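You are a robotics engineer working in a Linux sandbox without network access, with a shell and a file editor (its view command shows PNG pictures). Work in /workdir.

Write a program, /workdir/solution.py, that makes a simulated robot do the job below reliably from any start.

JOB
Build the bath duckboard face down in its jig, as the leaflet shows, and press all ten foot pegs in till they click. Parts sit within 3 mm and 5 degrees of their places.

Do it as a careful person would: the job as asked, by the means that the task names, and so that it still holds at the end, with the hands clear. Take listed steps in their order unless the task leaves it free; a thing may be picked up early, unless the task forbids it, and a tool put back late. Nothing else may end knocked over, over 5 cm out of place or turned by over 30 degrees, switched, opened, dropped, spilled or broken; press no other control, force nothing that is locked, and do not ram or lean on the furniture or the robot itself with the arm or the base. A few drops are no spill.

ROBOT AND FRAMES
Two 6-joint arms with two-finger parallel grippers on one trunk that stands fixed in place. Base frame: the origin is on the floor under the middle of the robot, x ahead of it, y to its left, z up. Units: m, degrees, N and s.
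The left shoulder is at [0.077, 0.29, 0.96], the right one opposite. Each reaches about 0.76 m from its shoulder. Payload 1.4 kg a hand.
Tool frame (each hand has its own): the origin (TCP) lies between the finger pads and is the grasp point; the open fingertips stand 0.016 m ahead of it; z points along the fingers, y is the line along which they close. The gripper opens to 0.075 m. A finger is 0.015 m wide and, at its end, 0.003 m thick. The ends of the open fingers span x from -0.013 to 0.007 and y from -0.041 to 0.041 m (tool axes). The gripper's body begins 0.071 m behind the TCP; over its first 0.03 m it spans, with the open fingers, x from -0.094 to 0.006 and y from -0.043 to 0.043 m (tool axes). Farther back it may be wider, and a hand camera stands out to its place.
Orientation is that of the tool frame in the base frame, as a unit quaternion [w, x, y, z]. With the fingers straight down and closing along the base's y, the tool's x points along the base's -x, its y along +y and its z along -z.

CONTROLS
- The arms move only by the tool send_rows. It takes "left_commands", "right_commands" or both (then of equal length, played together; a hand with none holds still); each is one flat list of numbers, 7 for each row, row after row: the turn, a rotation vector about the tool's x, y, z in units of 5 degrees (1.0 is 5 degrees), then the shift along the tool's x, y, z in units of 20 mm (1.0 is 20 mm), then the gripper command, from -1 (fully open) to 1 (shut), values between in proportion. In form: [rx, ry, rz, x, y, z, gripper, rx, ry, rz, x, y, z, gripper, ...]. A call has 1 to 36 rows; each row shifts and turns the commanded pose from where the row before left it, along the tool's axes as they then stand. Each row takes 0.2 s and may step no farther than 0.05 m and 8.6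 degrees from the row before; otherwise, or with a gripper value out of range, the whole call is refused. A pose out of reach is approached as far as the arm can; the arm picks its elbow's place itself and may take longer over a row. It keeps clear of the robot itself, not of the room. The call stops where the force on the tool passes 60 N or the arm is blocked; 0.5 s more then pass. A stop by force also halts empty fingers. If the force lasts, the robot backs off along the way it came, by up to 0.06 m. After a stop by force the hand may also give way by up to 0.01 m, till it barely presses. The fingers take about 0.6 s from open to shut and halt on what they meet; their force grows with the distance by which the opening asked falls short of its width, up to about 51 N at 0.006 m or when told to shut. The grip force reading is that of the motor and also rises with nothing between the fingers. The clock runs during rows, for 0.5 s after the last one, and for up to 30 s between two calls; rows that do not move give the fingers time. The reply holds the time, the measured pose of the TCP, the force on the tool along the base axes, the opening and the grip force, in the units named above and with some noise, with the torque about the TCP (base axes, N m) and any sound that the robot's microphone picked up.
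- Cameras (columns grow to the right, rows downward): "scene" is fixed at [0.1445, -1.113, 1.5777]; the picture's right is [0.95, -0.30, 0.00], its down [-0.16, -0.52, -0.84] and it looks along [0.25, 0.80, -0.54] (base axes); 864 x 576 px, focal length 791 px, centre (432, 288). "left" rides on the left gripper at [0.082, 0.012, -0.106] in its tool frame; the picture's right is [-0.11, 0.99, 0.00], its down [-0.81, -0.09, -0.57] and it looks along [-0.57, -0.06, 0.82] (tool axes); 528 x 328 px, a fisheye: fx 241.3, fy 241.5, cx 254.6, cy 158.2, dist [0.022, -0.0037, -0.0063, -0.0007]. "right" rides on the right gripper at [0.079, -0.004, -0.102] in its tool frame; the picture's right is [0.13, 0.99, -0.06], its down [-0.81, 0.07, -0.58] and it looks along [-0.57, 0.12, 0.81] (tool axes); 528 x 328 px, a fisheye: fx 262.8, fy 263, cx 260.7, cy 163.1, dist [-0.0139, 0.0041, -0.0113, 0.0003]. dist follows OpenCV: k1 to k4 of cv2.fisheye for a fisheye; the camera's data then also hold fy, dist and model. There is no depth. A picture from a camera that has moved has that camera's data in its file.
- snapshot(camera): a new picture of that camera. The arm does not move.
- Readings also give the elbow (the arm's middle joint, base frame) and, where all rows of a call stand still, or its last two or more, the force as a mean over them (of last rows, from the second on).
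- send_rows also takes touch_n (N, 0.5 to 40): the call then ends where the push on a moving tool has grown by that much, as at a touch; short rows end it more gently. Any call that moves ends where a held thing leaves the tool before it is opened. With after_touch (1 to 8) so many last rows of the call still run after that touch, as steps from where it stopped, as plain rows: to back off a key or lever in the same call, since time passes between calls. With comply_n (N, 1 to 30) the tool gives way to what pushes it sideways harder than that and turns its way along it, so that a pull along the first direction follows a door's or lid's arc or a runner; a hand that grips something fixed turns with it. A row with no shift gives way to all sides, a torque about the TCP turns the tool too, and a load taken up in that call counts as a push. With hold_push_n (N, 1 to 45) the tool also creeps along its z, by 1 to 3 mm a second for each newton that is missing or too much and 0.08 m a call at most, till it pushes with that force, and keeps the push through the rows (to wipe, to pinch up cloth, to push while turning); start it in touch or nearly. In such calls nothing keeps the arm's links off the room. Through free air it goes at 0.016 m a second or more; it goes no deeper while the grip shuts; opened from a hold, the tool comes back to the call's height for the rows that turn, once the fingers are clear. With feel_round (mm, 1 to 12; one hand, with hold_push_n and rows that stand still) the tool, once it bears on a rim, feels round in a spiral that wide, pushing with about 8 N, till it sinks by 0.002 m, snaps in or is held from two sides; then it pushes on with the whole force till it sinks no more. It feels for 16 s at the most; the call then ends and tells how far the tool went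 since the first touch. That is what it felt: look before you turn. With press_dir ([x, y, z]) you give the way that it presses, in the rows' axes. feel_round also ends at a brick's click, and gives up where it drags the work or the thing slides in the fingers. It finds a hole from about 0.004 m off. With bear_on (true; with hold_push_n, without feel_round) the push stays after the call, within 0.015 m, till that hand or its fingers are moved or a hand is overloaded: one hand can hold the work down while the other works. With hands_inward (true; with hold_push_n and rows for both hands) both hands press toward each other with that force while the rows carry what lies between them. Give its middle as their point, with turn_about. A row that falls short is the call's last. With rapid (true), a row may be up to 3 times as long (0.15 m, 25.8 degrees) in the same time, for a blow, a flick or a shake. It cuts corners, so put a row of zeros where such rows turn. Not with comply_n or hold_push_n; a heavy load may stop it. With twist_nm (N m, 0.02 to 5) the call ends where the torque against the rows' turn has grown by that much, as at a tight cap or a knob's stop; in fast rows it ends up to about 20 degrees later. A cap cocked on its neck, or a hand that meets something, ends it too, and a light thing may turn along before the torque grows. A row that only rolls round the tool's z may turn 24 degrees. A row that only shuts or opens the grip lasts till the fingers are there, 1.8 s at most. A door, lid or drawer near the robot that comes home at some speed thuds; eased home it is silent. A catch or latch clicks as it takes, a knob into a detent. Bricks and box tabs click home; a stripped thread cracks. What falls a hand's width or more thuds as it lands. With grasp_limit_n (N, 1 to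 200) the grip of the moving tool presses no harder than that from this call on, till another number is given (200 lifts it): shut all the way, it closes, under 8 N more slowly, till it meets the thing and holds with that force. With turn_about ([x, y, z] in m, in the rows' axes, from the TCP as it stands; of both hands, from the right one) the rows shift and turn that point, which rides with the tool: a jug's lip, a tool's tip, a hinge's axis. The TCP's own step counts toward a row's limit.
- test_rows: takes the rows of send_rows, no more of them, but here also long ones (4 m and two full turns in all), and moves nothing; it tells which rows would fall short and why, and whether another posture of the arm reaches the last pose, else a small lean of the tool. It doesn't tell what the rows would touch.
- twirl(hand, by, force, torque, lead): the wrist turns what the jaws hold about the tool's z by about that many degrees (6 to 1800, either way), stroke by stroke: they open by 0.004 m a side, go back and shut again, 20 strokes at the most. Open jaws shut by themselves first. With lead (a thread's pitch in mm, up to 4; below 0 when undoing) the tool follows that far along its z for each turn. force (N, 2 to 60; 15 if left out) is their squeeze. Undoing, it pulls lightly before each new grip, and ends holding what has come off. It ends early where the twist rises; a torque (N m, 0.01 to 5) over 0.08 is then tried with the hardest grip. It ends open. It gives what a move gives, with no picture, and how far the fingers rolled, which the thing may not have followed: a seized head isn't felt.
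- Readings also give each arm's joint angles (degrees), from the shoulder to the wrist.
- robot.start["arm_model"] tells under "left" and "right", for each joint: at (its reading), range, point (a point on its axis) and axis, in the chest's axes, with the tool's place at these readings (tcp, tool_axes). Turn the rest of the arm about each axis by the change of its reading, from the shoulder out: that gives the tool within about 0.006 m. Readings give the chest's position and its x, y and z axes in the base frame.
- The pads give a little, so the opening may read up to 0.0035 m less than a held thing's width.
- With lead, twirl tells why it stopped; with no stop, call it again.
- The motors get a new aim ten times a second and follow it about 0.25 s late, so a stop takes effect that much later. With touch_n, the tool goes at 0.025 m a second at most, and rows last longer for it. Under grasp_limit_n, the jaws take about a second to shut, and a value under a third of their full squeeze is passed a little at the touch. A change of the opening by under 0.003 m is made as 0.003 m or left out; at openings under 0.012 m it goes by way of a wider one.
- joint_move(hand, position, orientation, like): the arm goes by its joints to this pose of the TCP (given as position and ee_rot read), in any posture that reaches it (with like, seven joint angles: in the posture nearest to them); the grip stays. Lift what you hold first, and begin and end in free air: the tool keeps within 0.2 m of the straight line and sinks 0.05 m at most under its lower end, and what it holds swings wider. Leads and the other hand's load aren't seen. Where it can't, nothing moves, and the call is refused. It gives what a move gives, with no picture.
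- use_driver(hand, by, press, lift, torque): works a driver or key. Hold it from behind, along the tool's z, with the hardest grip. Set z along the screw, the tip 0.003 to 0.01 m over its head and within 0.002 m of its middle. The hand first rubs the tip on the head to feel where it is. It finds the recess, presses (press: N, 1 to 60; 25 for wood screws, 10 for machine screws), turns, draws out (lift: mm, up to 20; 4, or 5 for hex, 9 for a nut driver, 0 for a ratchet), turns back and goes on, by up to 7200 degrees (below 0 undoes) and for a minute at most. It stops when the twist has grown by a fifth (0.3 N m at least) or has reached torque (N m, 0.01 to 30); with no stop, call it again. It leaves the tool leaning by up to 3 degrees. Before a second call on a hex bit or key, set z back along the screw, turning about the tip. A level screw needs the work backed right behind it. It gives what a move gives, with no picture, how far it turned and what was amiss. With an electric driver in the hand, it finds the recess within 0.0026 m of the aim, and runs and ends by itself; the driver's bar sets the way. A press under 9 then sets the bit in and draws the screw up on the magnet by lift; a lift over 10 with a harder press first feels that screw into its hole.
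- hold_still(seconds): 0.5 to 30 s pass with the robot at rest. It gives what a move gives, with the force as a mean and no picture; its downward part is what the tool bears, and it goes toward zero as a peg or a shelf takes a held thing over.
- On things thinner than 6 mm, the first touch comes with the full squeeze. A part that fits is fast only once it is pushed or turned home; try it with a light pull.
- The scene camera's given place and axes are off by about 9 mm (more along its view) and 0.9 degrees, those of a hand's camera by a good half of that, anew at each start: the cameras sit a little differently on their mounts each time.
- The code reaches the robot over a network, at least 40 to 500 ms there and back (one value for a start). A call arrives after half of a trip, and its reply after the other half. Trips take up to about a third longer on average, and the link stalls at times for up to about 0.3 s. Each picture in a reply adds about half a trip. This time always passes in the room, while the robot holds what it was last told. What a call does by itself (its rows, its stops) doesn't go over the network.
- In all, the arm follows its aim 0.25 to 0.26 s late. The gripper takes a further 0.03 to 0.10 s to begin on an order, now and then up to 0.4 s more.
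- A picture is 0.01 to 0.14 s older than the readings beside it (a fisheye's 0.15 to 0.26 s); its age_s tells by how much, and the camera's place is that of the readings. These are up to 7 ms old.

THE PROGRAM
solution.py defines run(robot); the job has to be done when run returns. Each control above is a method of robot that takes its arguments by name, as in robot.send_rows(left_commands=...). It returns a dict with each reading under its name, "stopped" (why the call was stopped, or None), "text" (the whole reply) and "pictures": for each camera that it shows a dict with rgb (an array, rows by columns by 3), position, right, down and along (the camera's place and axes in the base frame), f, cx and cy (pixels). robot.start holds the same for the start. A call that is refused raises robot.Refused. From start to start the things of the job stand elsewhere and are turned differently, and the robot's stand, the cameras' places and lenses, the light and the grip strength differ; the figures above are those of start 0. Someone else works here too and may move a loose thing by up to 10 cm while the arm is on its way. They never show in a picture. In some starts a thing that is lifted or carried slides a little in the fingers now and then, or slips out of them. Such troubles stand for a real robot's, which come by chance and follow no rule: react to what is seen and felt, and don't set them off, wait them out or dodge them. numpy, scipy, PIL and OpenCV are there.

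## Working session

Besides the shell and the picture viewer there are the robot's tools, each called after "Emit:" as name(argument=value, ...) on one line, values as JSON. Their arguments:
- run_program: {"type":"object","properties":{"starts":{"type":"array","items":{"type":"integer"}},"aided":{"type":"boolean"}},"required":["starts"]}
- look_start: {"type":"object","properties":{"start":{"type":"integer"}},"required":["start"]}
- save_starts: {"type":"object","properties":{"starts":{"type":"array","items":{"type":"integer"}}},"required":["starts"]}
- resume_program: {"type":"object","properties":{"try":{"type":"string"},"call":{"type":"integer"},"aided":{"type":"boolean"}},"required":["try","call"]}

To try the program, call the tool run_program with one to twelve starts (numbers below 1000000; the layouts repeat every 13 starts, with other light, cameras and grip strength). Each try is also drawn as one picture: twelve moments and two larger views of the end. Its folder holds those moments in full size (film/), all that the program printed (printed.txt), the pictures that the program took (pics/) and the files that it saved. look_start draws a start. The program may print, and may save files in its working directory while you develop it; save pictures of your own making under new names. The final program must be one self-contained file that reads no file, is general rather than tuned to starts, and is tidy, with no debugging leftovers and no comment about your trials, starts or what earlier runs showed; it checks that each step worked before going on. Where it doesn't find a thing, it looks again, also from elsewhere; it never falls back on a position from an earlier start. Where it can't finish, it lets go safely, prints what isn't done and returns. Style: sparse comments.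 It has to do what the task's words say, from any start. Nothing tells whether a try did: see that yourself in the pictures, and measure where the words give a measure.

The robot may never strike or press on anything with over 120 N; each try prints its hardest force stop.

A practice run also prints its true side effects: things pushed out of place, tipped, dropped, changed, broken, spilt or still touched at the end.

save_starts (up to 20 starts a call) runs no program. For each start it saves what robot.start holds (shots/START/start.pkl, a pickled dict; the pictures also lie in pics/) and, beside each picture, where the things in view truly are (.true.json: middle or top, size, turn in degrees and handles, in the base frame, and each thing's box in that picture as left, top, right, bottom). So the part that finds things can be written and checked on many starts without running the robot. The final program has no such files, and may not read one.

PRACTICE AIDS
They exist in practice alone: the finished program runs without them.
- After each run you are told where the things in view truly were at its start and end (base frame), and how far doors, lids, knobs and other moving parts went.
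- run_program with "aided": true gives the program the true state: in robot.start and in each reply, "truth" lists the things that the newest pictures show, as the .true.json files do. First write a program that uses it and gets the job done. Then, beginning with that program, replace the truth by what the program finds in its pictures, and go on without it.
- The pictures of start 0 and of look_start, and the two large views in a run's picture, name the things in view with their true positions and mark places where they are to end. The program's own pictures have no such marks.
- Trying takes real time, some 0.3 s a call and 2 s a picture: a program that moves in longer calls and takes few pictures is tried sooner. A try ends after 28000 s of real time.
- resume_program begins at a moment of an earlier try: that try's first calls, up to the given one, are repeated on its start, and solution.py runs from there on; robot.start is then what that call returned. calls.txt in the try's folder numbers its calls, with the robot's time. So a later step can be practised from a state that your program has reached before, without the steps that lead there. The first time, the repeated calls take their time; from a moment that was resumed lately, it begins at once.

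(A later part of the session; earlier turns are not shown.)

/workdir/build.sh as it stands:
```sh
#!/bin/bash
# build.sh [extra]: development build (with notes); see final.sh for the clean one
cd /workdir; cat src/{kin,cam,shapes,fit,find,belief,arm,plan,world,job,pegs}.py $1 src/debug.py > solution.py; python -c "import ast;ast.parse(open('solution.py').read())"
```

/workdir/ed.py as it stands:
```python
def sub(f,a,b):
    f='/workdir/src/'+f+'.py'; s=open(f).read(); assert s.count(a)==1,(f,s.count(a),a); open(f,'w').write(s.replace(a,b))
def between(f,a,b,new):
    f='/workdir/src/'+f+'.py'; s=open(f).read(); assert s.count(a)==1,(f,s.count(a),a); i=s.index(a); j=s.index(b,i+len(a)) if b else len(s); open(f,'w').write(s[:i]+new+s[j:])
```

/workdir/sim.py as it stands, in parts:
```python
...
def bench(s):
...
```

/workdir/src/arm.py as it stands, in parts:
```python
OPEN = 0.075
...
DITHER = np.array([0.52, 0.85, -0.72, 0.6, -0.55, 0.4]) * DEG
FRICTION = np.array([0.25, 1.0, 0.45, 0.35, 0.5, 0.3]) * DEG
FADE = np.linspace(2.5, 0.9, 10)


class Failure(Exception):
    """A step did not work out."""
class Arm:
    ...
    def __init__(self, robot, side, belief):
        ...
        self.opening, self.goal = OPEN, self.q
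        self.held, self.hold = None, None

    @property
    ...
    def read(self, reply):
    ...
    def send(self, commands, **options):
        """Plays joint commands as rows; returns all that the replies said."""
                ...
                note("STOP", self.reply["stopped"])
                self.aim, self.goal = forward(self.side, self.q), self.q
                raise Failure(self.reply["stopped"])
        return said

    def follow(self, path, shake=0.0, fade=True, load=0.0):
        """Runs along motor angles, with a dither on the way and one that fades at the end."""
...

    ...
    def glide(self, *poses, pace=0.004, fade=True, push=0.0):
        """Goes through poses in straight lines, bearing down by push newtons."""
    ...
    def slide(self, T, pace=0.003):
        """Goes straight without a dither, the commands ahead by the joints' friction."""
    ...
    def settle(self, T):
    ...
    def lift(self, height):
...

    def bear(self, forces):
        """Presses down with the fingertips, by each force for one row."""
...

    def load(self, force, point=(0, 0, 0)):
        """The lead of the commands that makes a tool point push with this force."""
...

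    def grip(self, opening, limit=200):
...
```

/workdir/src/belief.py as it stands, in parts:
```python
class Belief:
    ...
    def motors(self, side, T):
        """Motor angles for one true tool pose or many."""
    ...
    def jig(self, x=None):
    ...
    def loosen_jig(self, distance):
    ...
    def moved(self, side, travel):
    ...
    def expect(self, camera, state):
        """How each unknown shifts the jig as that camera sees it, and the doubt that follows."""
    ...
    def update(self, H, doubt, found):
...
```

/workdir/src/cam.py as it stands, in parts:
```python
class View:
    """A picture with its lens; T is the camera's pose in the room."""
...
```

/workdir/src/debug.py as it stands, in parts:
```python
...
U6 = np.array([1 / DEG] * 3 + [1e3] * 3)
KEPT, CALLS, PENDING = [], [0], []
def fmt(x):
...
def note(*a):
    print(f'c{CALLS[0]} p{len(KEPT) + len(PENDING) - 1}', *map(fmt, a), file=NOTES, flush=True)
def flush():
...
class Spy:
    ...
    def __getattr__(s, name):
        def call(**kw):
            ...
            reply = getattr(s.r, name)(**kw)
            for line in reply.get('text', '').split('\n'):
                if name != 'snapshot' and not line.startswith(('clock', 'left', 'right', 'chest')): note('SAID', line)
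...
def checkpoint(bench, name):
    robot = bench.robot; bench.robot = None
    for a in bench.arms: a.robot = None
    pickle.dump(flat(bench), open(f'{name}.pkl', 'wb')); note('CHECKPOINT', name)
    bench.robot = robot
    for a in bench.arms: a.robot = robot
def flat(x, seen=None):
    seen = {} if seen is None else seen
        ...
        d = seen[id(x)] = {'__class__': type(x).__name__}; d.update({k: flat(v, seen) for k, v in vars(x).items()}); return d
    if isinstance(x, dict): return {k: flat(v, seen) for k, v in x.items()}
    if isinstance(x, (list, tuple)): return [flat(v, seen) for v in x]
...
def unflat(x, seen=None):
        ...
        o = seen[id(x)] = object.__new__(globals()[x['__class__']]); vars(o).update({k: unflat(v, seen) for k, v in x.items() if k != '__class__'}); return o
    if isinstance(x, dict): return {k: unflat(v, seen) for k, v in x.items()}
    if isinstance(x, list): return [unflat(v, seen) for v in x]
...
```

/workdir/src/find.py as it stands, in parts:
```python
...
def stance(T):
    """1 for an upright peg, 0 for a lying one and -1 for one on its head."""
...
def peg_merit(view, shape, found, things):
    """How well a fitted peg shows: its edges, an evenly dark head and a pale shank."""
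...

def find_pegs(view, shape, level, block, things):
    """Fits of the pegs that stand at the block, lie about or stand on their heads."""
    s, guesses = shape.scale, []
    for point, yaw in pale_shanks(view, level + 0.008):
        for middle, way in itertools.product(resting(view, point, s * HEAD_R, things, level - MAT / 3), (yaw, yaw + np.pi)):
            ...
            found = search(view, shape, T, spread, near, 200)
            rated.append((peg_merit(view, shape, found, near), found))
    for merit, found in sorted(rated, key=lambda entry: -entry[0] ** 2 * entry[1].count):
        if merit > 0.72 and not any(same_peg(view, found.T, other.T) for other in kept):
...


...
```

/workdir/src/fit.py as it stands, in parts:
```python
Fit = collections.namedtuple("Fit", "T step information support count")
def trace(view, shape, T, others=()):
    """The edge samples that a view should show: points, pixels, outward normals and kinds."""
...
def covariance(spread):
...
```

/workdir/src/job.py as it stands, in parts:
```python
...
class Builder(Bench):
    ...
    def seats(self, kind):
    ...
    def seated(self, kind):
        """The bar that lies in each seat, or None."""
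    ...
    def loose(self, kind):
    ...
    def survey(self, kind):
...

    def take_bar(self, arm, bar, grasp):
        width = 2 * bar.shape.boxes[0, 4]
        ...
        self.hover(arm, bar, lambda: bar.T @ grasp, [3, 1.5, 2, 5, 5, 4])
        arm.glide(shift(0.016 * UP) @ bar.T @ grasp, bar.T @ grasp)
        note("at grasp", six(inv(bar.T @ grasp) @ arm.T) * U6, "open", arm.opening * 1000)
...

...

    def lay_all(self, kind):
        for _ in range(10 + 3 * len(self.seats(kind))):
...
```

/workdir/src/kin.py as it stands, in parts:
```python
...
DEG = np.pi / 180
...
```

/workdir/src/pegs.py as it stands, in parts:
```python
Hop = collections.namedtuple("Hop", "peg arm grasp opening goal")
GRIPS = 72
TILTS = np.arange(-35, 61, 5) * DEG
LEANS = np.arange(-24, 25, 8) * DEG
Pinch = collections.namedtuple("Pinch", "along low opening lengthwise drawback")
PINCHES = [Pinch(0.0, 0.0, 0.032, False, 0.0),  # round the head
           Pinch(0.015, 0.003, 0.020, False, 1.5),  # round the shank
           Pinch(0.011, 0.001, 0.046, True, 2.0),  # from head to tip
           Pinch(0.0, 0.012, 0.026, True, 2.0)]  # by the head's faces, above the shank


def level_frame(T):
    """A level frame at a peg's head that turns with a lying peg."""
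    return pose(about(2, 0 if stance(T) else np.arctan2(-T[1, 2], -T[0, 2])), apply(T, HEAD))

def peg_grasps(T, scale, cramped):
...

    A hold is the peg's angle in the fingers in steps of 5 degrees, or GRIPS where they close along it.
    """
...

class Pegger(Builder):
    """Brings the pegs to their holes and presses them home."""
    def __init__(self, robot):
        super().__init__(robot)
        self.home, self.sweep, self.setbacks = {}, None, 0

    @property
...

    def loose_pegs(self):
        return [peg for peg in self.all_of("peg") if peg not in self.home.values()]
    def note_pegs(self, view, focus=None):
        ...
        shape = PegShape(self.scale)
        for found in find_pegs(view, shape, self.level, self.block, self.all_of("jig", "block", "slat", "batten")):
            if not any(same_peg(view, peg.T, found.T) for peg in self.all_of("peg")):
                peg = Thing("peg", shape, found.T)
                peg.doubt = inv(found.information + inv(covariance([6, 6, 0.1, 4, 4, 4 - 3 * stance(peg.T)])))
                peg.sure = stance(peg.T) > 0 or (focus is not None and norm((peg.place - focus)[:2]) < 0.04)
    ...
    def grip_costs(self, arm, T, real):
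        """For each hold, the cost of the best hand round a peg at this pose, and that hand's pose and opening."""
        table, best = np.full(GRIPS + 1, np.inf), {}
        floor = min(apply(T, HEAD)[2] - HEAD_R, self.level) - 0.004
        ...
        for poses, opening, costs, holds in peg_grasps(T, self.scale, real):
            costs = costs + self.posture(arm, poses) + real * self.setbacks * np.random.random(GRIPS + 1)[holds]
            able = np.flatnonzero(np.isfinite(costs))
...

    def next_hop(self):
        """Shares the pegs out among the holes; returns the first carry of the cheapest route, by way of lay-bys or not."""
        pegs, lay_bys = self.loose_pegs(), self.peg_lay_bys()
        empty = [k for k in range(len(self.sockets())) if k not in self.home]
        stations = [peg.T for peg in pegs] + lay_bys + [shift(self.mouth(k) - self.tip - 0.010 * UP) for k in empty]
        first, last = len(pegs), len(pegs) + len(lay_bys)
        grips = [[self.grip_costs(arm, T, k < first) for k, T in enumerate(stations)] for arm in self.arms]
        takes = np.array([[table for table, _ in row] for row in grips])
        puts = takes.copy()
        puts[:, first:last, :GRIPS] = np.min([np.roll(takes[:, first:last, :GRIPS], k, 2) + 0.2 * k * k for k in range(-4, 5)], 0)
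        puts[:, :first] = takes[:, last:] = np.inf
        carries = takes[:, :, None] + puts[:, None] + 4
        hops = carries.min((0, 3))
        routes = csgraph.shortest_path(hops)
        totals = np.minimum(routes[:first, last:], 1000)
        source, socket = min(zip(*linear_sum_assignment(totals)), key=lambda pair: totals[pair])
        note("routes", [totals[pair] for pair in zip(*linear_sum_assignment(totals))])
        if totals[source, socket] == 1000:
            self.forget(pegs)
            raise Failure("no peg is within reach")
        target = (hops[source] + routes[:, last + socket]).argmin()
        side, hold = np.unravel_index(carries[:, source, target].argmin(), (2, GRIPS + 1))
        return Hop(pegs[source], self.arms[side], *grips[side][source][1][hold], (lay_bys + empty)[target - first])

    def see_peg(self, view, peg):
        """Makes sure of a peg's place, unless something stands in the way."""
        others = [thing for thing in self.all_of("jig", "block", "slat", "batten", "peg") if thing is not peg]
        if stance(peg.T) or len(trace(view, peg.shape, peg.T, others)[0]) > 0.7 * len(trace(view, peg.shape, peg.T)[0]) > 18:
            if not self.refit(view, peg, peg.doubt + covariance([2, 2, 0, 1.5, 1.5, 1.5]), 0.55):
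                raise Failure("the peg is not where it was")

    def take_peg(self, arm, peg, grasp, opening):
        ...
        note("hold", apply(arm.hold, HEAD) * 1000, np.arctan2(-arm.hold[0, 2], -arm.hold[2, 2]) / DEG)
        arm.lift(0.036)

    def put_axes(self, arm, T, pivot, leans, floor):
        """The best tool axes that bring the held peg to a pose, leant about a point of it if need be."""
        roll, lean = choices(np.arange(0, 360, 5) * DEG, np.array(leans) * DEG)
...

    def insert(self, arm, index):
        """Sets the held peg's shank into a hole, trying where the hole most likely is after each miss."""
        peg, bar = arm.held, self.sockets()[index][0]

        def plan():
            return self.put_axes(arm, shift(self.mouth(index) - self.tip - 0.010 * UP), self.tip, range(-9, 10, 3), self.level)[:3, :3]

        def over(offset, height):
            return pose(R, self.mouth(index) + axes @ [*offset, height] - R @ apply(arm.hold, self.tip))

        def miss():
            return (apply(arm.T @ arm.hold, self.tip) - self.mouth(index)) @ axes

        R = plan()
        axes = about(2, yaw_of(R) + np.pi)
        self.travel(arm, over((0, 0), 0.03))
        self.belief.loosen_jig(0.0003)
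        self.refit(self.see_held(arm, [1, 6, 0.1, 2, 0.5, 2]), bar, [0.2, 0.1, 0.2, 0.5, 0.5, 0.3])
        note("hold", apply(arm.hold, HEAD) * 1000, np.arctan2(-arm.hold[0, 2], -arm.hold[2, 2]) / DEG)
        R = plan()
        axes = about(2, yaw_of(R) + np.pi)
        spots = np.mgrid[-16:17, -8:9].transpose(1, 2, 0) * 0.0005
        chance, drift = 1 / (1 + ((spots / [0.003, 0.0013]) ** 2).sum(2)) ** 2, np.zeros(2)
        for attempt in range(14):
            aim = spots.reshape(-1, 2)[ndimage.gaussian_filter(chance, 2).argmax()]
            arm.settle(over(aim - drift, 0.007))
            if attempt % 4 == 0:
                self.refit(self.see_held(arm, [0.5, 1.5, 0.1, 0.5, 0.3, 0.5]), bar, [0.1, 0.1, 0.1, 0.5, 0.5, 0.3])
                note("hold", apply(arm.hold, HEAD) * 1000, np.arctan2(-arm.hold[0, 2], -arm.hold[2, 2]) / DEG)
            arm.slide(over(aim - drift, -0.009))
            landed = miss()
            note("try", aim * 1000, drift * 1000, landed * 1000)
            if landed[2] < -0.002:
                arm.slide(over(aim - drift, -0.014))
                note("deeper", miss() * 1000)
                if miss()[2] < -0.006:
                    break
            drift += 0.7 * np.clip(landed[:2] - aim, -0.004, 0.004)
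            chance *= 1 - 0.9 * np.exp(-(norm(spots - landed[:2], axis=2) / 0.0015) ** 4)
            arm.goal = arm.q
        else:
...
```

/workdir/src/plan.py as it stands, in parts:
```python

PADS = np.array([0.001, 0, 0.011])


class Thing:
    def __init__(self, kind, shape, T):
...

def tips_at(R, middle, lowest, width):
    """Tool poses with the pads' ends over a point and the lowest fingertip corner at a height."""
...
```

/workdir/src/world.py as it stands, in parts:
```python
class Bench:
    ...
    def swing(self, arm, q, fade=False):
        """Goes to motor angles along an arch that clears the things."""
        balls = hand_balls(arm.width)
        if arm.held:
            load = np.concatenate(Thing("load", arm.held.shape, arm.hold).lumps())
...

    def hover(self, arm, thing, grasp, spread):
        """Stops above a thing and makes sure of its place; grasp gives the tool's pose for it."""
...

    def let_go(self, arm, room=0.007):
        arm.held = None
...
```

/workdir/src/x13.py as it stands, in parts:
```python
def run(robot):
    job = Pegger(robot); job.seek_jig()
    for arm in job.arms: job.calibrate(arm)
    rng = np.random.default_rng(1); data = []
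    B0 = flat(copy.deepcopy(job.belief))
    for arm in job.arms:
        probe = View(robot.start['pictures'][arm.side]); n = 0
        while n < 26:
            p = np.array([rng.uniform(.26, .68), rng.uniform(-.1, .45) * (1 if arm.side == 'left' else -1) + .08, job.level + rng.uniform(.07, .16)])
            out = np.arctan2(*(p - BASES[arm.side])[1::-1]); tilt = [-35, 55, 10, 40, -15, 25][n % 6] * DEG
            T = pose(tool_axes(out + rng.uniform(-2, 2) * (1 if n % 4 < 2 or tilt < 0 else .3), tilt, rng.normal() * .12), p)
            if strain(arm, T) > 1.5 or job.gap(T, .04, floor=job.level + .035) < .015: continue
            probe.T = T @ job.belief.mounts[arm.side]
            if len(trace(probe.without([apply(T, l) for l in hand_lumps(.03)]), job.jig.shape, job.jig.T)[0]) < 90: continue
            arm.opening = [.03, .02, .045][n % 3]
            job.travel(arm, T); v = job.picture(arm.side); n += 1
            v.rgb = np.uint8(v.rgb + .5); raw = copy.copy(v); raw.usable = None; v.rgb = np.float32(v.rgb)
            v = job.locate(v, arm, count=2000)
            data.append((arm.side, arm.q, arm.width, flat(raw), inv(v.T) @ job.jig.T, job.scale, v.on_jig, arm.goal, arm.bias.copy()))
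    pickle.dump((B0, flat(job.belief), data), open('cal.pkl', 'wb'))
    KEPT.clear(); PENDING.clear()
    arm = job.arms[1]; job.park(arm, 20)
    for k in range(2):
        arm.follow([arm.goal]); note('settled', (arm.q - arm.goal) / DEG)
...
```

```bash
cd /workdir && python - <<'E'
from ed import *
# ---- arm
sub('arm','''        self.held, self.hold = None, None
''','''        self.held, self.hold, self.adrift = None, None, False
''')
sub('arm','''                self.aim, self.goal = forward(self.side, self.q), self.q
''','''                self.aim, self.goal, self.adrift = forward(self.side, self.q), self.q, True
''')
sub('arm','''    def follow(self, path,''','''    def resync(self):
        """Makes the commanded pose, which a stop leaves in doubt, a known one again."""
        T, self.adrift = forward(self.side, self.q), False
        with contextlib.suppress(self.robot.Refused):
            self.read(self.robot.joint_move(hand=self.side, position=T[:3, 3].tolist(),
                                            orientation=np.roll(Rotation.from_matrix(T[:3, :3]).as_quat(), 1).tolist()))
            self.aim, self.goal = T, self.q

    def follow(self, path,''')
between('arm','''    def bear(self, forces):''','''    def load(''','''    def bear(self, T, forces, shake=1.9):
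        """Presses down at a pose, by each force for one row."""
        self.goal, lead = self.motors(T), self.load(-UP, PADS)
        most = max(force for force in range(50) if norm((forward(self.side, self.goal + force * lead)
                                                         - forward(self.side, self.goal))[:3, 3]) < LONGEST_LEAD)
        sizes = np.r_[shake * (-1) ** np.arange(len(forces) - 1), 0]
        return self.send(self.goal - self.bias + np.outer(np.minimum(forces, most), lead) + np.outer(sizes, DITHER))

''')
sub('arm','''FADE = np.linspace(2.5, 0.9, 10)
''','''FADE = np.linspace(2.5, 0.9, 10)
LONGEST_LEAD = 0.228  # with the command farther ahead, the robot takes the arm for blocked
PADS = np.array([0.001, 0, 0.011])
''')
sub('plan','''

PADS = np.array([0.001, 0, 0.011])
''','')
between('plan','''def tips_at(''',None,'''def fingertips(width):
    return np.array([[x, side * width / 2, 0.016] for x in (-0.005, 0.007) for side in (-1, 1)])


def tips_at(R, middle, lowest, width):
    """Tool poses with the pads' ends over a point and the lowest fingertip corner at a height."""
    T = pose(R, middle - R @ PADS)
    T[..., 2, 3] = lowest - (R[..., 2, :] @ fingertips(width).T).min(-1)
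    return T
''')
# ---- world
sub('world','''        balls = hand_balls(arm.width)
        if arm.held:''','''        if arm.adrift:
            arm.resync()
        balls = hand_balls(arm.width)
        if arm.held:''')
s=open('src/world.py').read()
s+='''        poses = self.far_poses(arm, shots[0][0])
        for _ in range(min(3, len(poses))):
            self.travel(arm, max(poses, key=lambda T: np.linalg.det(self.belief.expect(arm.side, (arm.motors(T), 0))[1])))
            self.look(arm)

    def far_poses(self, arm, view):
        """Tool poses from all over the arm's range in which its camera has the jig in view."""
        def shown(T):
            view.T = T @ self.belief.mounts[arm.side]
            return len(trace(view, self.jig.shape, self.jig.T)[0])

        x, y, yaw, tilt = choices(np.arange(-0.27, 0.01, 0.09), np.arange(-0.36, 0.25, 0.12), np.arange(0, 360, 30) * DEG,
                                  np.array([-35, 15, 55]) * DEG)
        poses = pose(tool_axes(yaw, tilt), self.jig.place + np.c_[x, y, 0 * x + 0.11])
        poses = poses[strain(arm, poses) < 1.5]
        return [T for T in poses[self.gap(poses, OPEN, floor=self.level + 0.04) > 0.02] if shown(T) > 150]
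'''
open('src/world.py','w').write(s)
# ---- find
sub('find','''def find_pegs(view, shape, level, block, things):
    """Fits of the pegs that stand at the block, lie about or stand on their heads."""
    s, guesses = shape.scale, []
''','''def find_pegs(view, shape, level, block, things, mouths):
    """Fits of the pegs that stand in a hole or at the block, lie about or stand on their heads."""
    s = shape.scale
    guesses = [(shift(mouth + (HEAD_H + 0.007) * UP), [3, 3, 0.1, 1.2, 1.2, 5]) for mouth in mouths]
''')
sub('find','''            rated.append((peg_merit(view, shape, found, near), found))
''','''            rated.append((peg_merit(view, shape, found, near), found._replace(information=found.information + inv(covariance(spread)))))
''')
# ---- job
between('job','''    def take_bar(''','''        arm.glide(shift(0.016''','''    def approach(self, arm, bar, grasp):
        """Stops above a bar and makes sure of its place."""
        width = 2 * bar.shape.boxes[0, 4]
        arm.opening = max(np.arange(0.018, 0.005, -0.002) + width,
                          key=lambda opening: min(self.gap(bar.T @ grasp, opening, [bar], 0), (opening - width) / 2))
        self.travel(arm, shift(0.033 * UP) @ bar.T @ grasp)
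        for _ in range(3):
            if not self.refit(self.look(arm), bar, [3, 1.5, 2, 5, 5, 4]):
                raise Failure("it is not where it was")
            if norm((bar.T @ grasp - arm.T)[:2, 3]) < 0.004 and norm(six(inv(arm.T) @ bar.T @ grasp)[:3]) < 3 * DEG:
                return
            arm.settle(shift(0.025 * UP) @ bar.T @ grasp)

    def take_bar(self, arm, bar, grasp):
        width = 2 * bar.shape.boxes[0, 4]
''')
between('world','''    def hover(''','''    def let_go(''','')
between('job','''    def lay_all(''',None,'''    def move_bar(self, carry, goal):
        _, grasp, rest, arm, bar = carry
        try:
            self.approach(arm, bar, grasp)
            if bar in self.seated(bar.kind):
                return
            self.take_bar(arm, bar, grasp)
            if isinstance(goal, int):
                self.seat_bar(arm, bar, goal, rest)
            else:
                self.set_down(arm, goal @ rest)
        except Failure as trouble:
            note("FAILED", trouble, arm.width * 1000)
            self.recover(arm)
            raise

    def all_seated(self, kind):
        """Looks over the whole jig to make sure that every seat is still filled."""
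        view = self.look_at(min(self.arms, key=lambda arm: norm(arm.T[:3, 3] - self.jig.place)), self.jig.place, 0.22)
        self.forget([bar for bar in self.seated(kind) if not self.refit(view, bar, [0.3, 0.2, 0.5, 1.5, 1.5, 0.3], 0.5)])
        return all(self.seated(kind))

    def lay_all(self, kind):
        for _ in range(10 + 3 * len(self.seats(kind))):
            if not all(self.seated(kind)) and not self.loose(kind):
                self.survey(kind)
            try:
                if not all(self.seated(kind)):
                    self.move_bar(*self.next_carry(kind))
                elif self.all_seated(kind):
                    checkpoint(self, kind)
                    return
            except Failure:
                self.forget(self.loose(kind))
        raise Failure(f"not every {kind} is seated")
''')
# ---- pegs
sub('pegs','''GRIPS = 72
''','''ANGLES, HOLDS = 72, 74
''')
between('pegs','''    A hold is the peg's angle''','''class Pegger''','''    A hold is the peg's angle in the fingers in steps of 5 degrees; in the last two they close along it.
    """
    frame, tip, way = level_frame(T), -T[:3, 2], stance(T)
    cramped = cramped and not way
    for along, low, opening, lengthwise, drawback in PINCHES[:1 if way else 4 if cramped else 2]:
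        yaw, tilt, lean, aside = choices(np.arange(0, 360, 10 if way else 15 if cramped else 90) * DEG, TILTS,
                                         [0] if way else LEANS, [0, -0.004, 0.004] if cramped else [0])
        R = frame[:3, :3] @ tool_axes(yaw, tilt, lean)
        local = tip @ R
        skew = np.abs(np.arcsin(np.minimum(np.abs(local[:, 1]), 1)) / DEG - 90 * lengthwise)
        angle = np.arctan2(local[:, 0], local[:, 2]) / DEG
        ahead = (np.abs(angle) < 63) & (not lengthwise)
        keep = (skew < 40) & (~ahead | ((skew < 10) & (along == 0)))
        back = np.where(ahead & (way == 0), GRIP_DEPTH - (local @ (fingertips(0) - PADS).T).max(1), along)
        middle = frame[:3, 3] + np.outer(back, tip) + np.outer(aside, frame[:3, 1])
        poses = tips_at(R, middle, frame[2, 3] + (-GRIP_DEPTH if way else low - scale * HEAD_R), opening)
        costs = (drawback + (lean / (12 * DEG)) ** 2 + (skew / 20) ** 2 + 50 * np.abs(aside) + 0.3 * (tilt / (30 * DEG) - 0.6) ** 2
                 + (np.maximum(tilt / DEG - (50 if way else 40), 0) / 6) ** 2)
        holds = np.where(lengthwise, ANGLES + (local[:, 1] > 0), np.round(angle / 5).astype(int) % ANGLES)
        yield poses[keep], opening, costs[keep], holds[keep]


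''')
between('pegs','''PINCHES = [''','''

def level_frame''','''PINCHES = [Pinch(0.0, 0.0, 0.032, False, 0.0),  # round the head
           Pinch(0.011, 0.001, 0.046, True, 2.0),  # from head to tip
           Pinch(0.015, 0.003, 0.020, False, 1.5),  # round the shank
           Pinch(0.0, 0.012, 0.026, True, 2.0)]  # by the head's faces, above the shank
GRIP_DEPTH = 0.002  # how far the fingertips reach past the middle of a head that is to be pressed
''')
sub('pegs','''        self.home, self.sweep, self.setbacks = {}, None, 0
''','''        self.home, self.clicked, self.presses = {}, set(), collections.Counter()
        self.sweep, self.setbacks = None, 0
''')
sub('pegs','''    def loose_pegs(self):''','''    def open_sockets(self):
        return [k for k in range(len(self.sockets())) if k not in self.home]

    def socket_of(self, peg):
        """The number of the hole in which a peg stands, or None."""
        return next((k for k in self.open_sockets() if stance(peg.T) > 0 and norm((peg.place - self.mouth(k))[:2]) < 0.006), None)

    def loose_pegs(self):''')
sub('pegs','''self.all_of("jig", "block", "slat", "batten")):
''','''self.all_of("jig", "block", "slat", "batten"),
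                               map(self.mouth, self.open_sockets())):
''')
sub('pegs','''inv(found.information + inv(covariance([6, 6, 0.1, 4, 4, 4 - 3 * stance(peg.T)])))''','''1.5 * inv(found.information)''')
sub('pegs','''np.full(GRIPS + 1, np.inf)''','''np.full(HOLDS, np.inf)''')
sub('pegs','''np.random.random(GRIPS + 1)''','''np.random.random(HOLDS)''')
between('pegs','''    def next_hop(self):''','''    def see_peg''','''    def next_hop(self):
        """Shares the pegs out among the holes; returns the first carry of the cheapest route, by way of lay-bys or not."""
        pegs, lay_bys, empty = self.loose_pegs(), self.peg_lay_bys(), self.open_sockets()
        stations = [peg.T for peg in pegs] + lay_bys + [shift(self.mouth(k) + HEAD_H * self.scale * UP) for k in empty]
        first, last = len(pegs), len(pegs) + len(lay_bys)
        grips = [[self.grip_costs(arm, T, k < first) for k, T in enumerate(stations)] for arm in self.arms]
        takes = np.array([[table for table, _ in row] for row in grips])

        def hop(source, costs, goal):
            side, hold = np.unravel_index(costs.argmin(), costs.shape)
            return Hop(pegs[source], self.arms[side], *grips[side][source][1][hold], goal)

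        for source, peg in enumerate(pegs):
            if self.socket_of(peg) is not None and np.isfinite(takes[:, source].min()):
                return hop(source, takes[:, source], self.socket_of(peg))
        puts = takes.copy()
        puts[:, first:last, :ANGLES] = np.min([np.roll(takes[:, first:last, :ANGLES], k, 2) + 0.2 * k * k for k in range(-4, 5)], 0)
        puts[:, :first] = takes[:, last:] = np.inf
        carries = takes[:, :, None] + puts[:, None] + 4
        hops = carries.min((0, 3))
        routes = csgraph.shortest_path(hops)
        totals = np.minimum(routes[:first, last:], 1000)
        source, socket = min(zip(*linear_sum_assignment(totals)), key=lambda pair: totals[pair])
        note("routes", [totals[pair] for pair in zip(*linear_sum_assignment(totals))])
        if totals[source, socket] == 1000:
            self.forget(pegs)
            raise Failure("no peg is within reach")
        target = (hops[source] + routes[:, last + socket]).argmin()
        return hop(source, carries[:, source, target], (lay_bys + empty)[target - first])

''')
sub('pegs','''        arm.lift(0.036)

    def put_axes''','''
    def put_axes''')
between('pegs','''    def insert(self''',None,'''    def insert(self, arm, index):
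        """Sets the held peg's shank into a hole, trying where the hole most likely is after each miss."""
        peg, bar = arm.held, self.sockets()[index][0]

        def plan():
            home = shift(self.mouth(index) + (HEAD_H + 0.002) * UP)
            R = self.put_axes(arm, home, self.tip, range(-6, 7, 2), self.level)[:3, :3]
            return R, about(2, arm.motors(pose(R, self.mouth(index)))[0])

        def over(offset, height):
            return pose(R, self.mouth(index) + axes @ [*offset, height] - R @ apply(arm.hold, self.tip))

        def miss():
            return (apply(arm.T @ arm.hold, self.tip) - self.mouth(index)) @ axes

        R, axes = plan()
        self.travel(arm, over((0, 0), 0.03))
        self.belief.loosen_jig(0.0003)
        self.refit(self.see_held(arm, [1, 6, 0.1, 2, 0.5, 2]), bar, [0.2, 0.1, 0.2, 0.5, 0.5, 0.3])
        note("hold", apply(arm.hold, HEAD) * 1000, np.arctan2(-arm.hold[0, 2], -arm.hold[2, 2]) / DEG)
        R, axes = plan()
        spots = np.mgrid[-18:19, -8:9].transpose(1, 2, 0) * 0.0005
        chance, drift = 1 / (1 + ((spots / [0.003, 0.0013]) ** 2).sum(2)) ** 2, np.array([0.001, 0.0])
        for attempt in range(14):
            aim = spots.reshape(-1, 2)[ndimage.gaussian_filter(chance, 2).argmax()]
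            arm.settle(over(aim - drift, 0.007))
            if attempt % 4 == 0:
                self.refit(self.see_held(arm, [0.5, 1.5, 0.1, 0.5, 0.3, 0.5]), bar, [0.1, 0.1, 0.1, 0.5, 0.5, 0.3])
                note("hold", apply(arm.hold, HEAD) * 1000, np.arctan2(-arm.hold[0, 2], -arm.hold[2, 2]) / DEG)
            above = miss()
            arm.slide(over(aim - drift, -0.008))
            landed = miss()
            note("try", aim * 1000, drift * 1000, "above", above * 1000, "landed", landed * 1000)
            if landed[2] < -0.0015:
                arm.bear(over(landed[:2], -0.006), [3, 5, 7, 7, 7], 1.2)
                note("deeper", miss() * 1000)
                if miss()[2] < -0.006:
                    return
            # A tip that misses skids outward, so the hole is nowhere along its track.
            track = np.linspace([min(landed[0], aim[0]), landed[1]], landed[:2], 6)
            chance *= 1 - 0.9 * np.exp(-(norm(spots[:, :, None] - track, axis=3).min(2) / 0.0015) ** 4)
            drift[1] += 0.6 * np.clip(landed[1] - aim[1], -0.003, 0.003)
            arm.lift(0.007)
        raise Failure("the peg did not go into its hole")

    def press(self, arm, index):
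        """Presses the held peg, which stands in its hole, ever harder till it clicks, and once more."""
        peg, start, heard = arm.held, arm.T, 0
        top = self.mouth(index) + HEAD_H * self.scale * UP
        stroke = (start @ arm.hold)[2, 3] - top[2]

        def sunk():
            return shift(np.clip((arm.T - start)[2, 3] - 0.001, -stroke, 0) * UP) @ start

        self.presses[index] += 1
        for force in range(12, 45, 4):
            heard += "snap" in arm.bear(sunk(), [force - 2] + [force] * 4) or heard > 0
            note("push", force, ((arm.T @ arm.hold)[:3, 3] - top) * 1000, arm.reply[arm.side + "_force"], heard)
            if heard:
                self.clicked.add(index)
            if heard or self.presses[index] > 3:
                self.home[index] = peg
            if heard > 1:
                break
        arm.bear(sunk(), force * np.array([0.55, 0.3, 0.1, 0.03]), 0)
        note("eased", ((arm.T @ arm.hold)[:3, 3] - top) * 1000)
        peg.T, arm.held = shift(top), None
        arm.grip(0.03)
        arm.lift(0.025)
        if not heard:
            raise Failure("the peg did not click")

    def move_peg(self, peg, arm, grasp, opening, goal):
        note("HOP", "ULD"[1 - stance(peg.T)], peg.place * 1000, arm.side, "tilt", -np.arcsin(grasp[2, 0]) / DEG, "lean", np.arcsin(grasp[2, 1]) / DEG, "open", opening * 1000, goal if isinstance(goal, int) else "lay-by")
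        standing = self.socket_of(peg) is not None
        try:
            self.take_peg(arm, peg, grasp, opening)
            if not standing:
                arm.lift(0.036)
                if not isinstance(goal, int):
                    return self.lay_peg(arm, goal)
                self.insert(arm, goal)
                standing = True
            self.press(arm, goal)
            self.setbacks = 0
            checkpoint(self, f"peg{len(self.home)}")
        except Failure as trouble:
            note("FAILED", trouble, arm.width * 1000)
            self.setbacks += 1
            self.recover_peg(arm, peg, standing)

    def recover_peg(self, arm, peg, standing):
        """Lays down a peg that is still held, or else looks where it has got to."""
        if arm.held and arm.width > 0.002 and not standing:
            with contextlib.suppress(Failure):
                arm.lift(0.03)
                return self.lay_peg(arm, max(self.peg_lay_bys(), key=lambda T: T[0, 2] - norm(T[:3, 3] - BASES[arm.side])))
        if arm.held:
            peg.T = arm.T @ arm.hold
        self.let_go(arm, 0.012)
        self.inspect(np.r_[apply(peg.T, 2 * HEAD)[:2], self.level + 0.015])

    def press_all(self):
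        for _ in range(60):
            if not self.open_sockets():
                return
            with contextlib.suppress(Failure):
                self.survey_pegs()
                if not self.loose_pegs():
                    return
                self.move_peg(*self.next_hop())
''')
open('src/main.py','w').write('''

def run(robot):
    job = Pegger(robot)
    try:
        job.seek_jig()
        for arm in job.arms:
            job.calibrate(arm)
        job.lay_all("slat")
        job.lay_all("batten")
        job.press_all()
    except (Failure, robot.Refused) as trouble:
        print("Stopped:", trouble)
    for arm in job.arms:
        with contextlib.suppress(Failure, robot.Refused):
            if arm.held:
                job.recover(arm)
            job.park(arm)
    missing = {kind: job.seated(kind).count(None) if job.jig else "all" for kind in ("slat", "batten")}
    missing["peg"] = 2 * len(BATTEN_HOLES) - len(job.clicked)
    undone = [f"{count} {kind}(s)" for kind, count in missing.items() if count]
    print("Not in place: " + ", ".join(undone) if undone else "The duckboard is built, and all ten pegs have clicked.")
''')
sub('debug','''    robot = bench.robot; bench.robot = None
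''','''    robot = bench.robot; bench.robot = None; sweep = bench.sweep; bench.sweep = None
''')
sub('debug','''    bench.robot = robot
    for a in bench.arms: a.robot = robot
def flat''','''    bench.robot = robot; bench.sweep = sweep
    for a in bench.arms: a.robot = robot
def flat''')
sub('debug','''    if isinstance(x, dict): return {k: flat(v, seen)''','''    if type(x) is dict: return {k: flat(v, seen)''')
sub('debug','''    if isinstance(x, dict): return {k: unflat(v, seen)''','''    if type(x) is dict: return {k: unflat(v, seen)''')
sub('debug','''    print(f'c{CALLS[0]} p{len(KEPT) + len(PENDING) - 1}',''','''    print(f'c{CALLS[0]} t{CALLS[1]:.0f} p{len(KEPT) + len(PENDING) - 1}',''')
sub('debug','''[], [0], []''','''[], [0, 0], []''')
sub('debug','''            for line in reply.get(''','''            CALLS[1] = reply.get('clock', CALLS[1])
            for line in reply.get(''')
E
./build.sh src/main.py; cat sim.py | head -50; (python sim2.py 0 1 9 > /tmp/a.txt 2>&1 &  python sim2.py 3 4 11 12 > /tmp/b.txt 2>&1; wait); cat /tmp/a.txt /tmp/b.txt
```

```text
# offline stand-in built from the true places, for checking the planners
from dev import *
def bench(s):
    class R: start=start(s)
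    j=Pegger(R); th=truth(s); Tj,sc=jig_truth(th); j.belief.x[:2]=sc,Tj[2,3]-.01*sc; j.belief.put_jig(Tj)
    j.jig=Thing('jig',jig_shape(sc),j.belief.jig()); j.things.append(j.jig)
    for t in th:
        k=t['name'].split()[-1]
        if k in('slat','batten'): j.things.append(Thing(k,j.bar_shape(k),pose(about(2,(t['yaw']+90*(k=='batten'))*DEG),t['centre'][:2]+[t['foot_top_z'][1]])))
    for a in j.arms: a.q=a.goal=j.rest(a)
    return j
if __name__=='__main__':
  import dev,time
  for s in range(13):
    j=bench(s); out=[]; dev.note=lambda *a:out.append(a); t0=time.time()
    for kind in('slat','batten'):
        try:
          while not all(j.seated(kind)):
            c,g=j.next_carry(kind); c.bar.T=j.seats(kind)[g] if isinstance(g,int) else g
        except Failure as e: print(e)
    print(s,' | '.join(f"{a[3][0]} {a[4]:.1f}{'R' if a[5] else ''} "+' '.join(f'{x*k:.0f}' for x,k in zip(a[7::2],(1,100,1))) for a in out),round(time.time()-t0))
0 [ 6.3 11.6 10.9 14.8  4.4  4.   4.1  4.4  4.2  4.1] 6.9 s/hop
    Ur t20>5 | Ur t25>6 | Ur t30>7 | Ur t35>0 | Ur t40>8 | Ur t40>1 | Lr t-35>2 | Lr t20 l8 s0 o32>_ | Ll t-35>4 | Lr t35 l8 s15 o32>_ | Lr t-35>3 | Lr t25 l-8 s82 o26>_ | Lr t-35>9
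1 [10.9 15.1  4.7  4.1  4.1  4.1  4.1 15.1  4.7  4.1] 6.8 s/hop
    Ur t20>2 | Ur t25>4 | Ur t20>3 | Ur t20>1 | Ur t20>0 | Ur t45>5 | Ur t45>6 | Lr t25 l8 s0 o32>_ | Ll t-35>7 | Lr t20 l-8 s82 o26>_ | Lr t-35>9 | Lr t30 l8 s82 o26>_ | Lr t-35>8
9 [20.3 15.2 17.8  4.3  4.3  4.4  4.5  4.8 17.3  4.2] 5.9 s/hop
    Ur t30>0 | Ur t35>1 | Ur t35>2 | Ur t35>3 | Ur t40>4 | Ul t50>9 | Lr t40 l0 s90 o46>_ | Ll t-35>6 | Lr t33 l-16 s74 o26>_ | Ll t-35>7 | Lr t40 l-8 s59 o26>_ | Ll t-35>8 | Lr t36 l24 s27 o20>_ | Ll t-35>5
3 [10.2 10.8 12.3  4.1  4.2  4.1  4.1  4.   4.   4.3] 8.0 s/hop
    Ur t20>6 | Ur t20>5 | Ur t25>7 | Ur t25>0 | Ur t30>8 | Ur t35>1 | Ul t40>4 | Lr t15 l0 s0 o32>_ | Ll t-35>3 | Lr t15 l-8 s0 o32>_ | Ll t-35>2 | Lr t30 l0 s0 o20>_ | Lr t-35>9
4 [  10.5   13.2   16.3   10.2    4.1    4.1    4.1 1000. ] 11.0 s/hop
    Ur t20>5 | Ul t25>1 | Ur t25>6 | Lr t15 l0 s0 o32>_ | Ll t-35>3 | Lr t40 l0 s0 o32>_ | Ll t-35>2 | Lr t38 l16 s14 o32>_ | Lr t-35>9 | Lr t25 l-8 s15 o20>_ | Ll t-35>4 | no peg is within reach
11 [10.4 11.3 13.1  4.1  4.3  4.1  4.3  4.3  4.2] 7.6 s/hop
    Ur t20>6 | Ur t20>5 | Ur t25>7 | Ul t35>4 | Ur t35>8 | Ur t35>0 | Lr t35 l0 s0 o32>_ | Lr t-35>9 | Lr t20 l8 s0 o32>_ | Lr t-35>3 | Lr t15 l8 s0 o20>_ | Ll t-35>1
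12 [10.2 10.1  4.1  4.1  4.1  4.2  4.1  4.1 10.1 10.2] 11.3 s/hop
    Ur t20>4 | Ur t20>2 | Ur t20>3 | Ur t25>1 | Ur t30>0 | Ur t30>9 | Lr t20 l0 s0 o32>_ | Ll t-35>7 | Lr t20 l0 s0 o32>_ | Ll t-35>8 | Lr t15 l0 s0 o32>_ | Lr t-35>6 | Lr t15 l0 s0 o32>_ | Lr t-35>5
```

```bash
cd /workdir && cat > t21.py <<'E'
from sim import *
for s in (0,3,5,9):
    j=bench(s)
    for a in j.arms:
        t0=time.time(); P=j.far_poses(a,View(start(s)['pictures'][a.side])); o=[]
        for _ in range(4):
            T=max(P,key=lambda T: np.linalg.det(j.belief.expect(a.side,(a.motors(T),0))[1]))
            H,d=j.belief.expect(a.side,(a.motors(T),0)); j.belief.update(H,d,Fit(None,np.zeros(6),inv(covariance([.1,.1,.1,.3,.3,.5])),1,1)); j.belief.moved(a.side,3)
            o.append(f"{np.round(T[:2,3],2)} t{-np.arcsin(T[2,0])/DEG:.0f} {np.round(a.motors(T)/DEG).astype(int)}")
        print(s,a.side,len(P),round(time.time()-t0,1),*o,sep=' | ')
P=pickle.load(open('pegs.pkl','rb')); B,pegs,lv=P[4]
print(B[:3,3],yaw_of(B)/DEG)
for T in pegs: print(stance(T),apply(T,HEAD),apply(inv(B),apply(T,HEAD)),-(inv(B)@T)[:3,2])
E
python t21.py
```

```text
0 | left | 156 | 4.0 | [0.39 0.3 ] t55 [  0  -9 157 -23   0   0] | [ 0.39 -0.06] t-35 [-63  54  64  65  34  86] | [0.57 0.3 ] t-35 [  14   46   79   44  -34 -109] | [ 0.39 -0.18] t55 [-66  56  56  37  48 -52]
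0 | right | 134 | 3.5 | [ 0.57 -0.3 ] t15 [  0  56  47  64   7 -29] | [0.39 0.18] t55 [ 66  57  55  37 -48  52] | [ 0.3  -0.18] t-35 [ -2   7 138  36  35  87] | [0.39 0.06] t-35 [ 63  54  63  65 -34 -86]
3 | left | 143 | 3.9 | [0.26 0.29] t-35 [ 30  12 135  52 -30 -55] | [ 0.35 -0.19] t-35 [-72  62  49  56  32 112] | [0.35 0.05] t55 [-45   6 145 -25  12  -9] | [0.53 0.29] t15 [ -2  49  60  70 -15  88]
3 | right | 134 | 3.5 | [ 0.53 -0.31] t15 [ -2  50  59  72  15 -92] | [0.26 0.17] t15 [67 56 47 64 -8 36] | [ 0.35 -0.31] t55 [-19 -10 157  -9  39 -34] | [0.35 0.17] t-35 [  71   54   65   48  -32 -113]
5 | left | 168 | 4.4 | [ 0.23 -0.13] t15 [-68  49  61  72  14 -98] | [0.23 0.47] t15 [ 44   1 131  52 -14 104] | [0.5  0.47] t-35 [ 36  54  65  65 -34 -82] | [ 0.32 -0.13] t-35 [-73  45  82  41  33 111]
5 | right | 93 | 2.4 | [ 0.5  -0.13] t15 [  20   52   56   75   15 -100] | [0.23 0.11] t15 [ 67  42  72  67 -14  97] | [ 0.32 -0.13] t55 [ 19  -6 156 -17  33 -26] | [0.32 0.11] t-35 [ 72  63  47  77 -34 -75]
9 | left | 160 | 4.1 | [ 0.29 -0.14] t15 [-62  54  53  66  13 -62] | [0.29 0.34] t55 [ 38   5 139  48 -54 104] | [0.56 0.34] t-35 [  20   49   77   47  -34 -103] | [ 0.38 -0.02] t-35 [-62  45  83  53  34  88]
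9 | right | 120 | 3.1 | [ 0.56 -0.26] t15 [  5  56  50  66  12 -54] | [0.29 0.1 ] t15 [ 60  47  65  68 -14  90] | [ 0.38 -0.26] t55 [ -3  -4 156 -22  27 -21] | [ 0.38 -0.02] t-35 [ 59  38  95  46 -35 -91]
[ 0.5097 -0.1297  0.7707] 8.898260864772384
0 [ 0.6478 -0.1358  0.7521] [ 0.1355 -0.0274 -0.0186] [0.6784 0.733  0.0508]
0 [ 0.658  -0.0864  0.7523] [ 0.1531  0.0198 -0.0184] [-0.3548  0.935   0.0003]
0 [ 0.5973 -0.0985  0.7541] [ 0.0914  0.0172 -0.0166] [0.5717 0.8204 0.0035]
0 [ 0.539  -0.248   0.7516] [ 0.0107 -0.1214 -0.019 ] [0.7873 0.6164 0.0138]
1 [ 0.4473 -0.1623  0.7761] [-0.0668 -0.0225  0.0054] [-0.012   0.0059 -0.9999]
1 [ 0.4898 -0.1555  0.7761] [-0.0237 -0.0225  0.0054] [-0.0206 -0.0004 -0.9998]
1 [ 0.4404 -0.1189  0.776 ] [-0.0668  0.0214  0.0054] [-0.0101  0.0054 -0.9999]
0 [ 0.4655 -0.0929  0.7781] [-0.038   0.0432  0.0075] [ 0.9476  0.3194 -0.0056]
```

```bash
cd /workdir && python - <<'E'
from ed import *
sub('world','''poses[strain(arm, poses) < 1.5]''','''poses[(strain(arm, poses) < 1) & (np.abs(arm.motors(poses)[:, 0]) < 55 * DEG)]''')
E
./build.sh src/main.py
```

```text
(no output)
```

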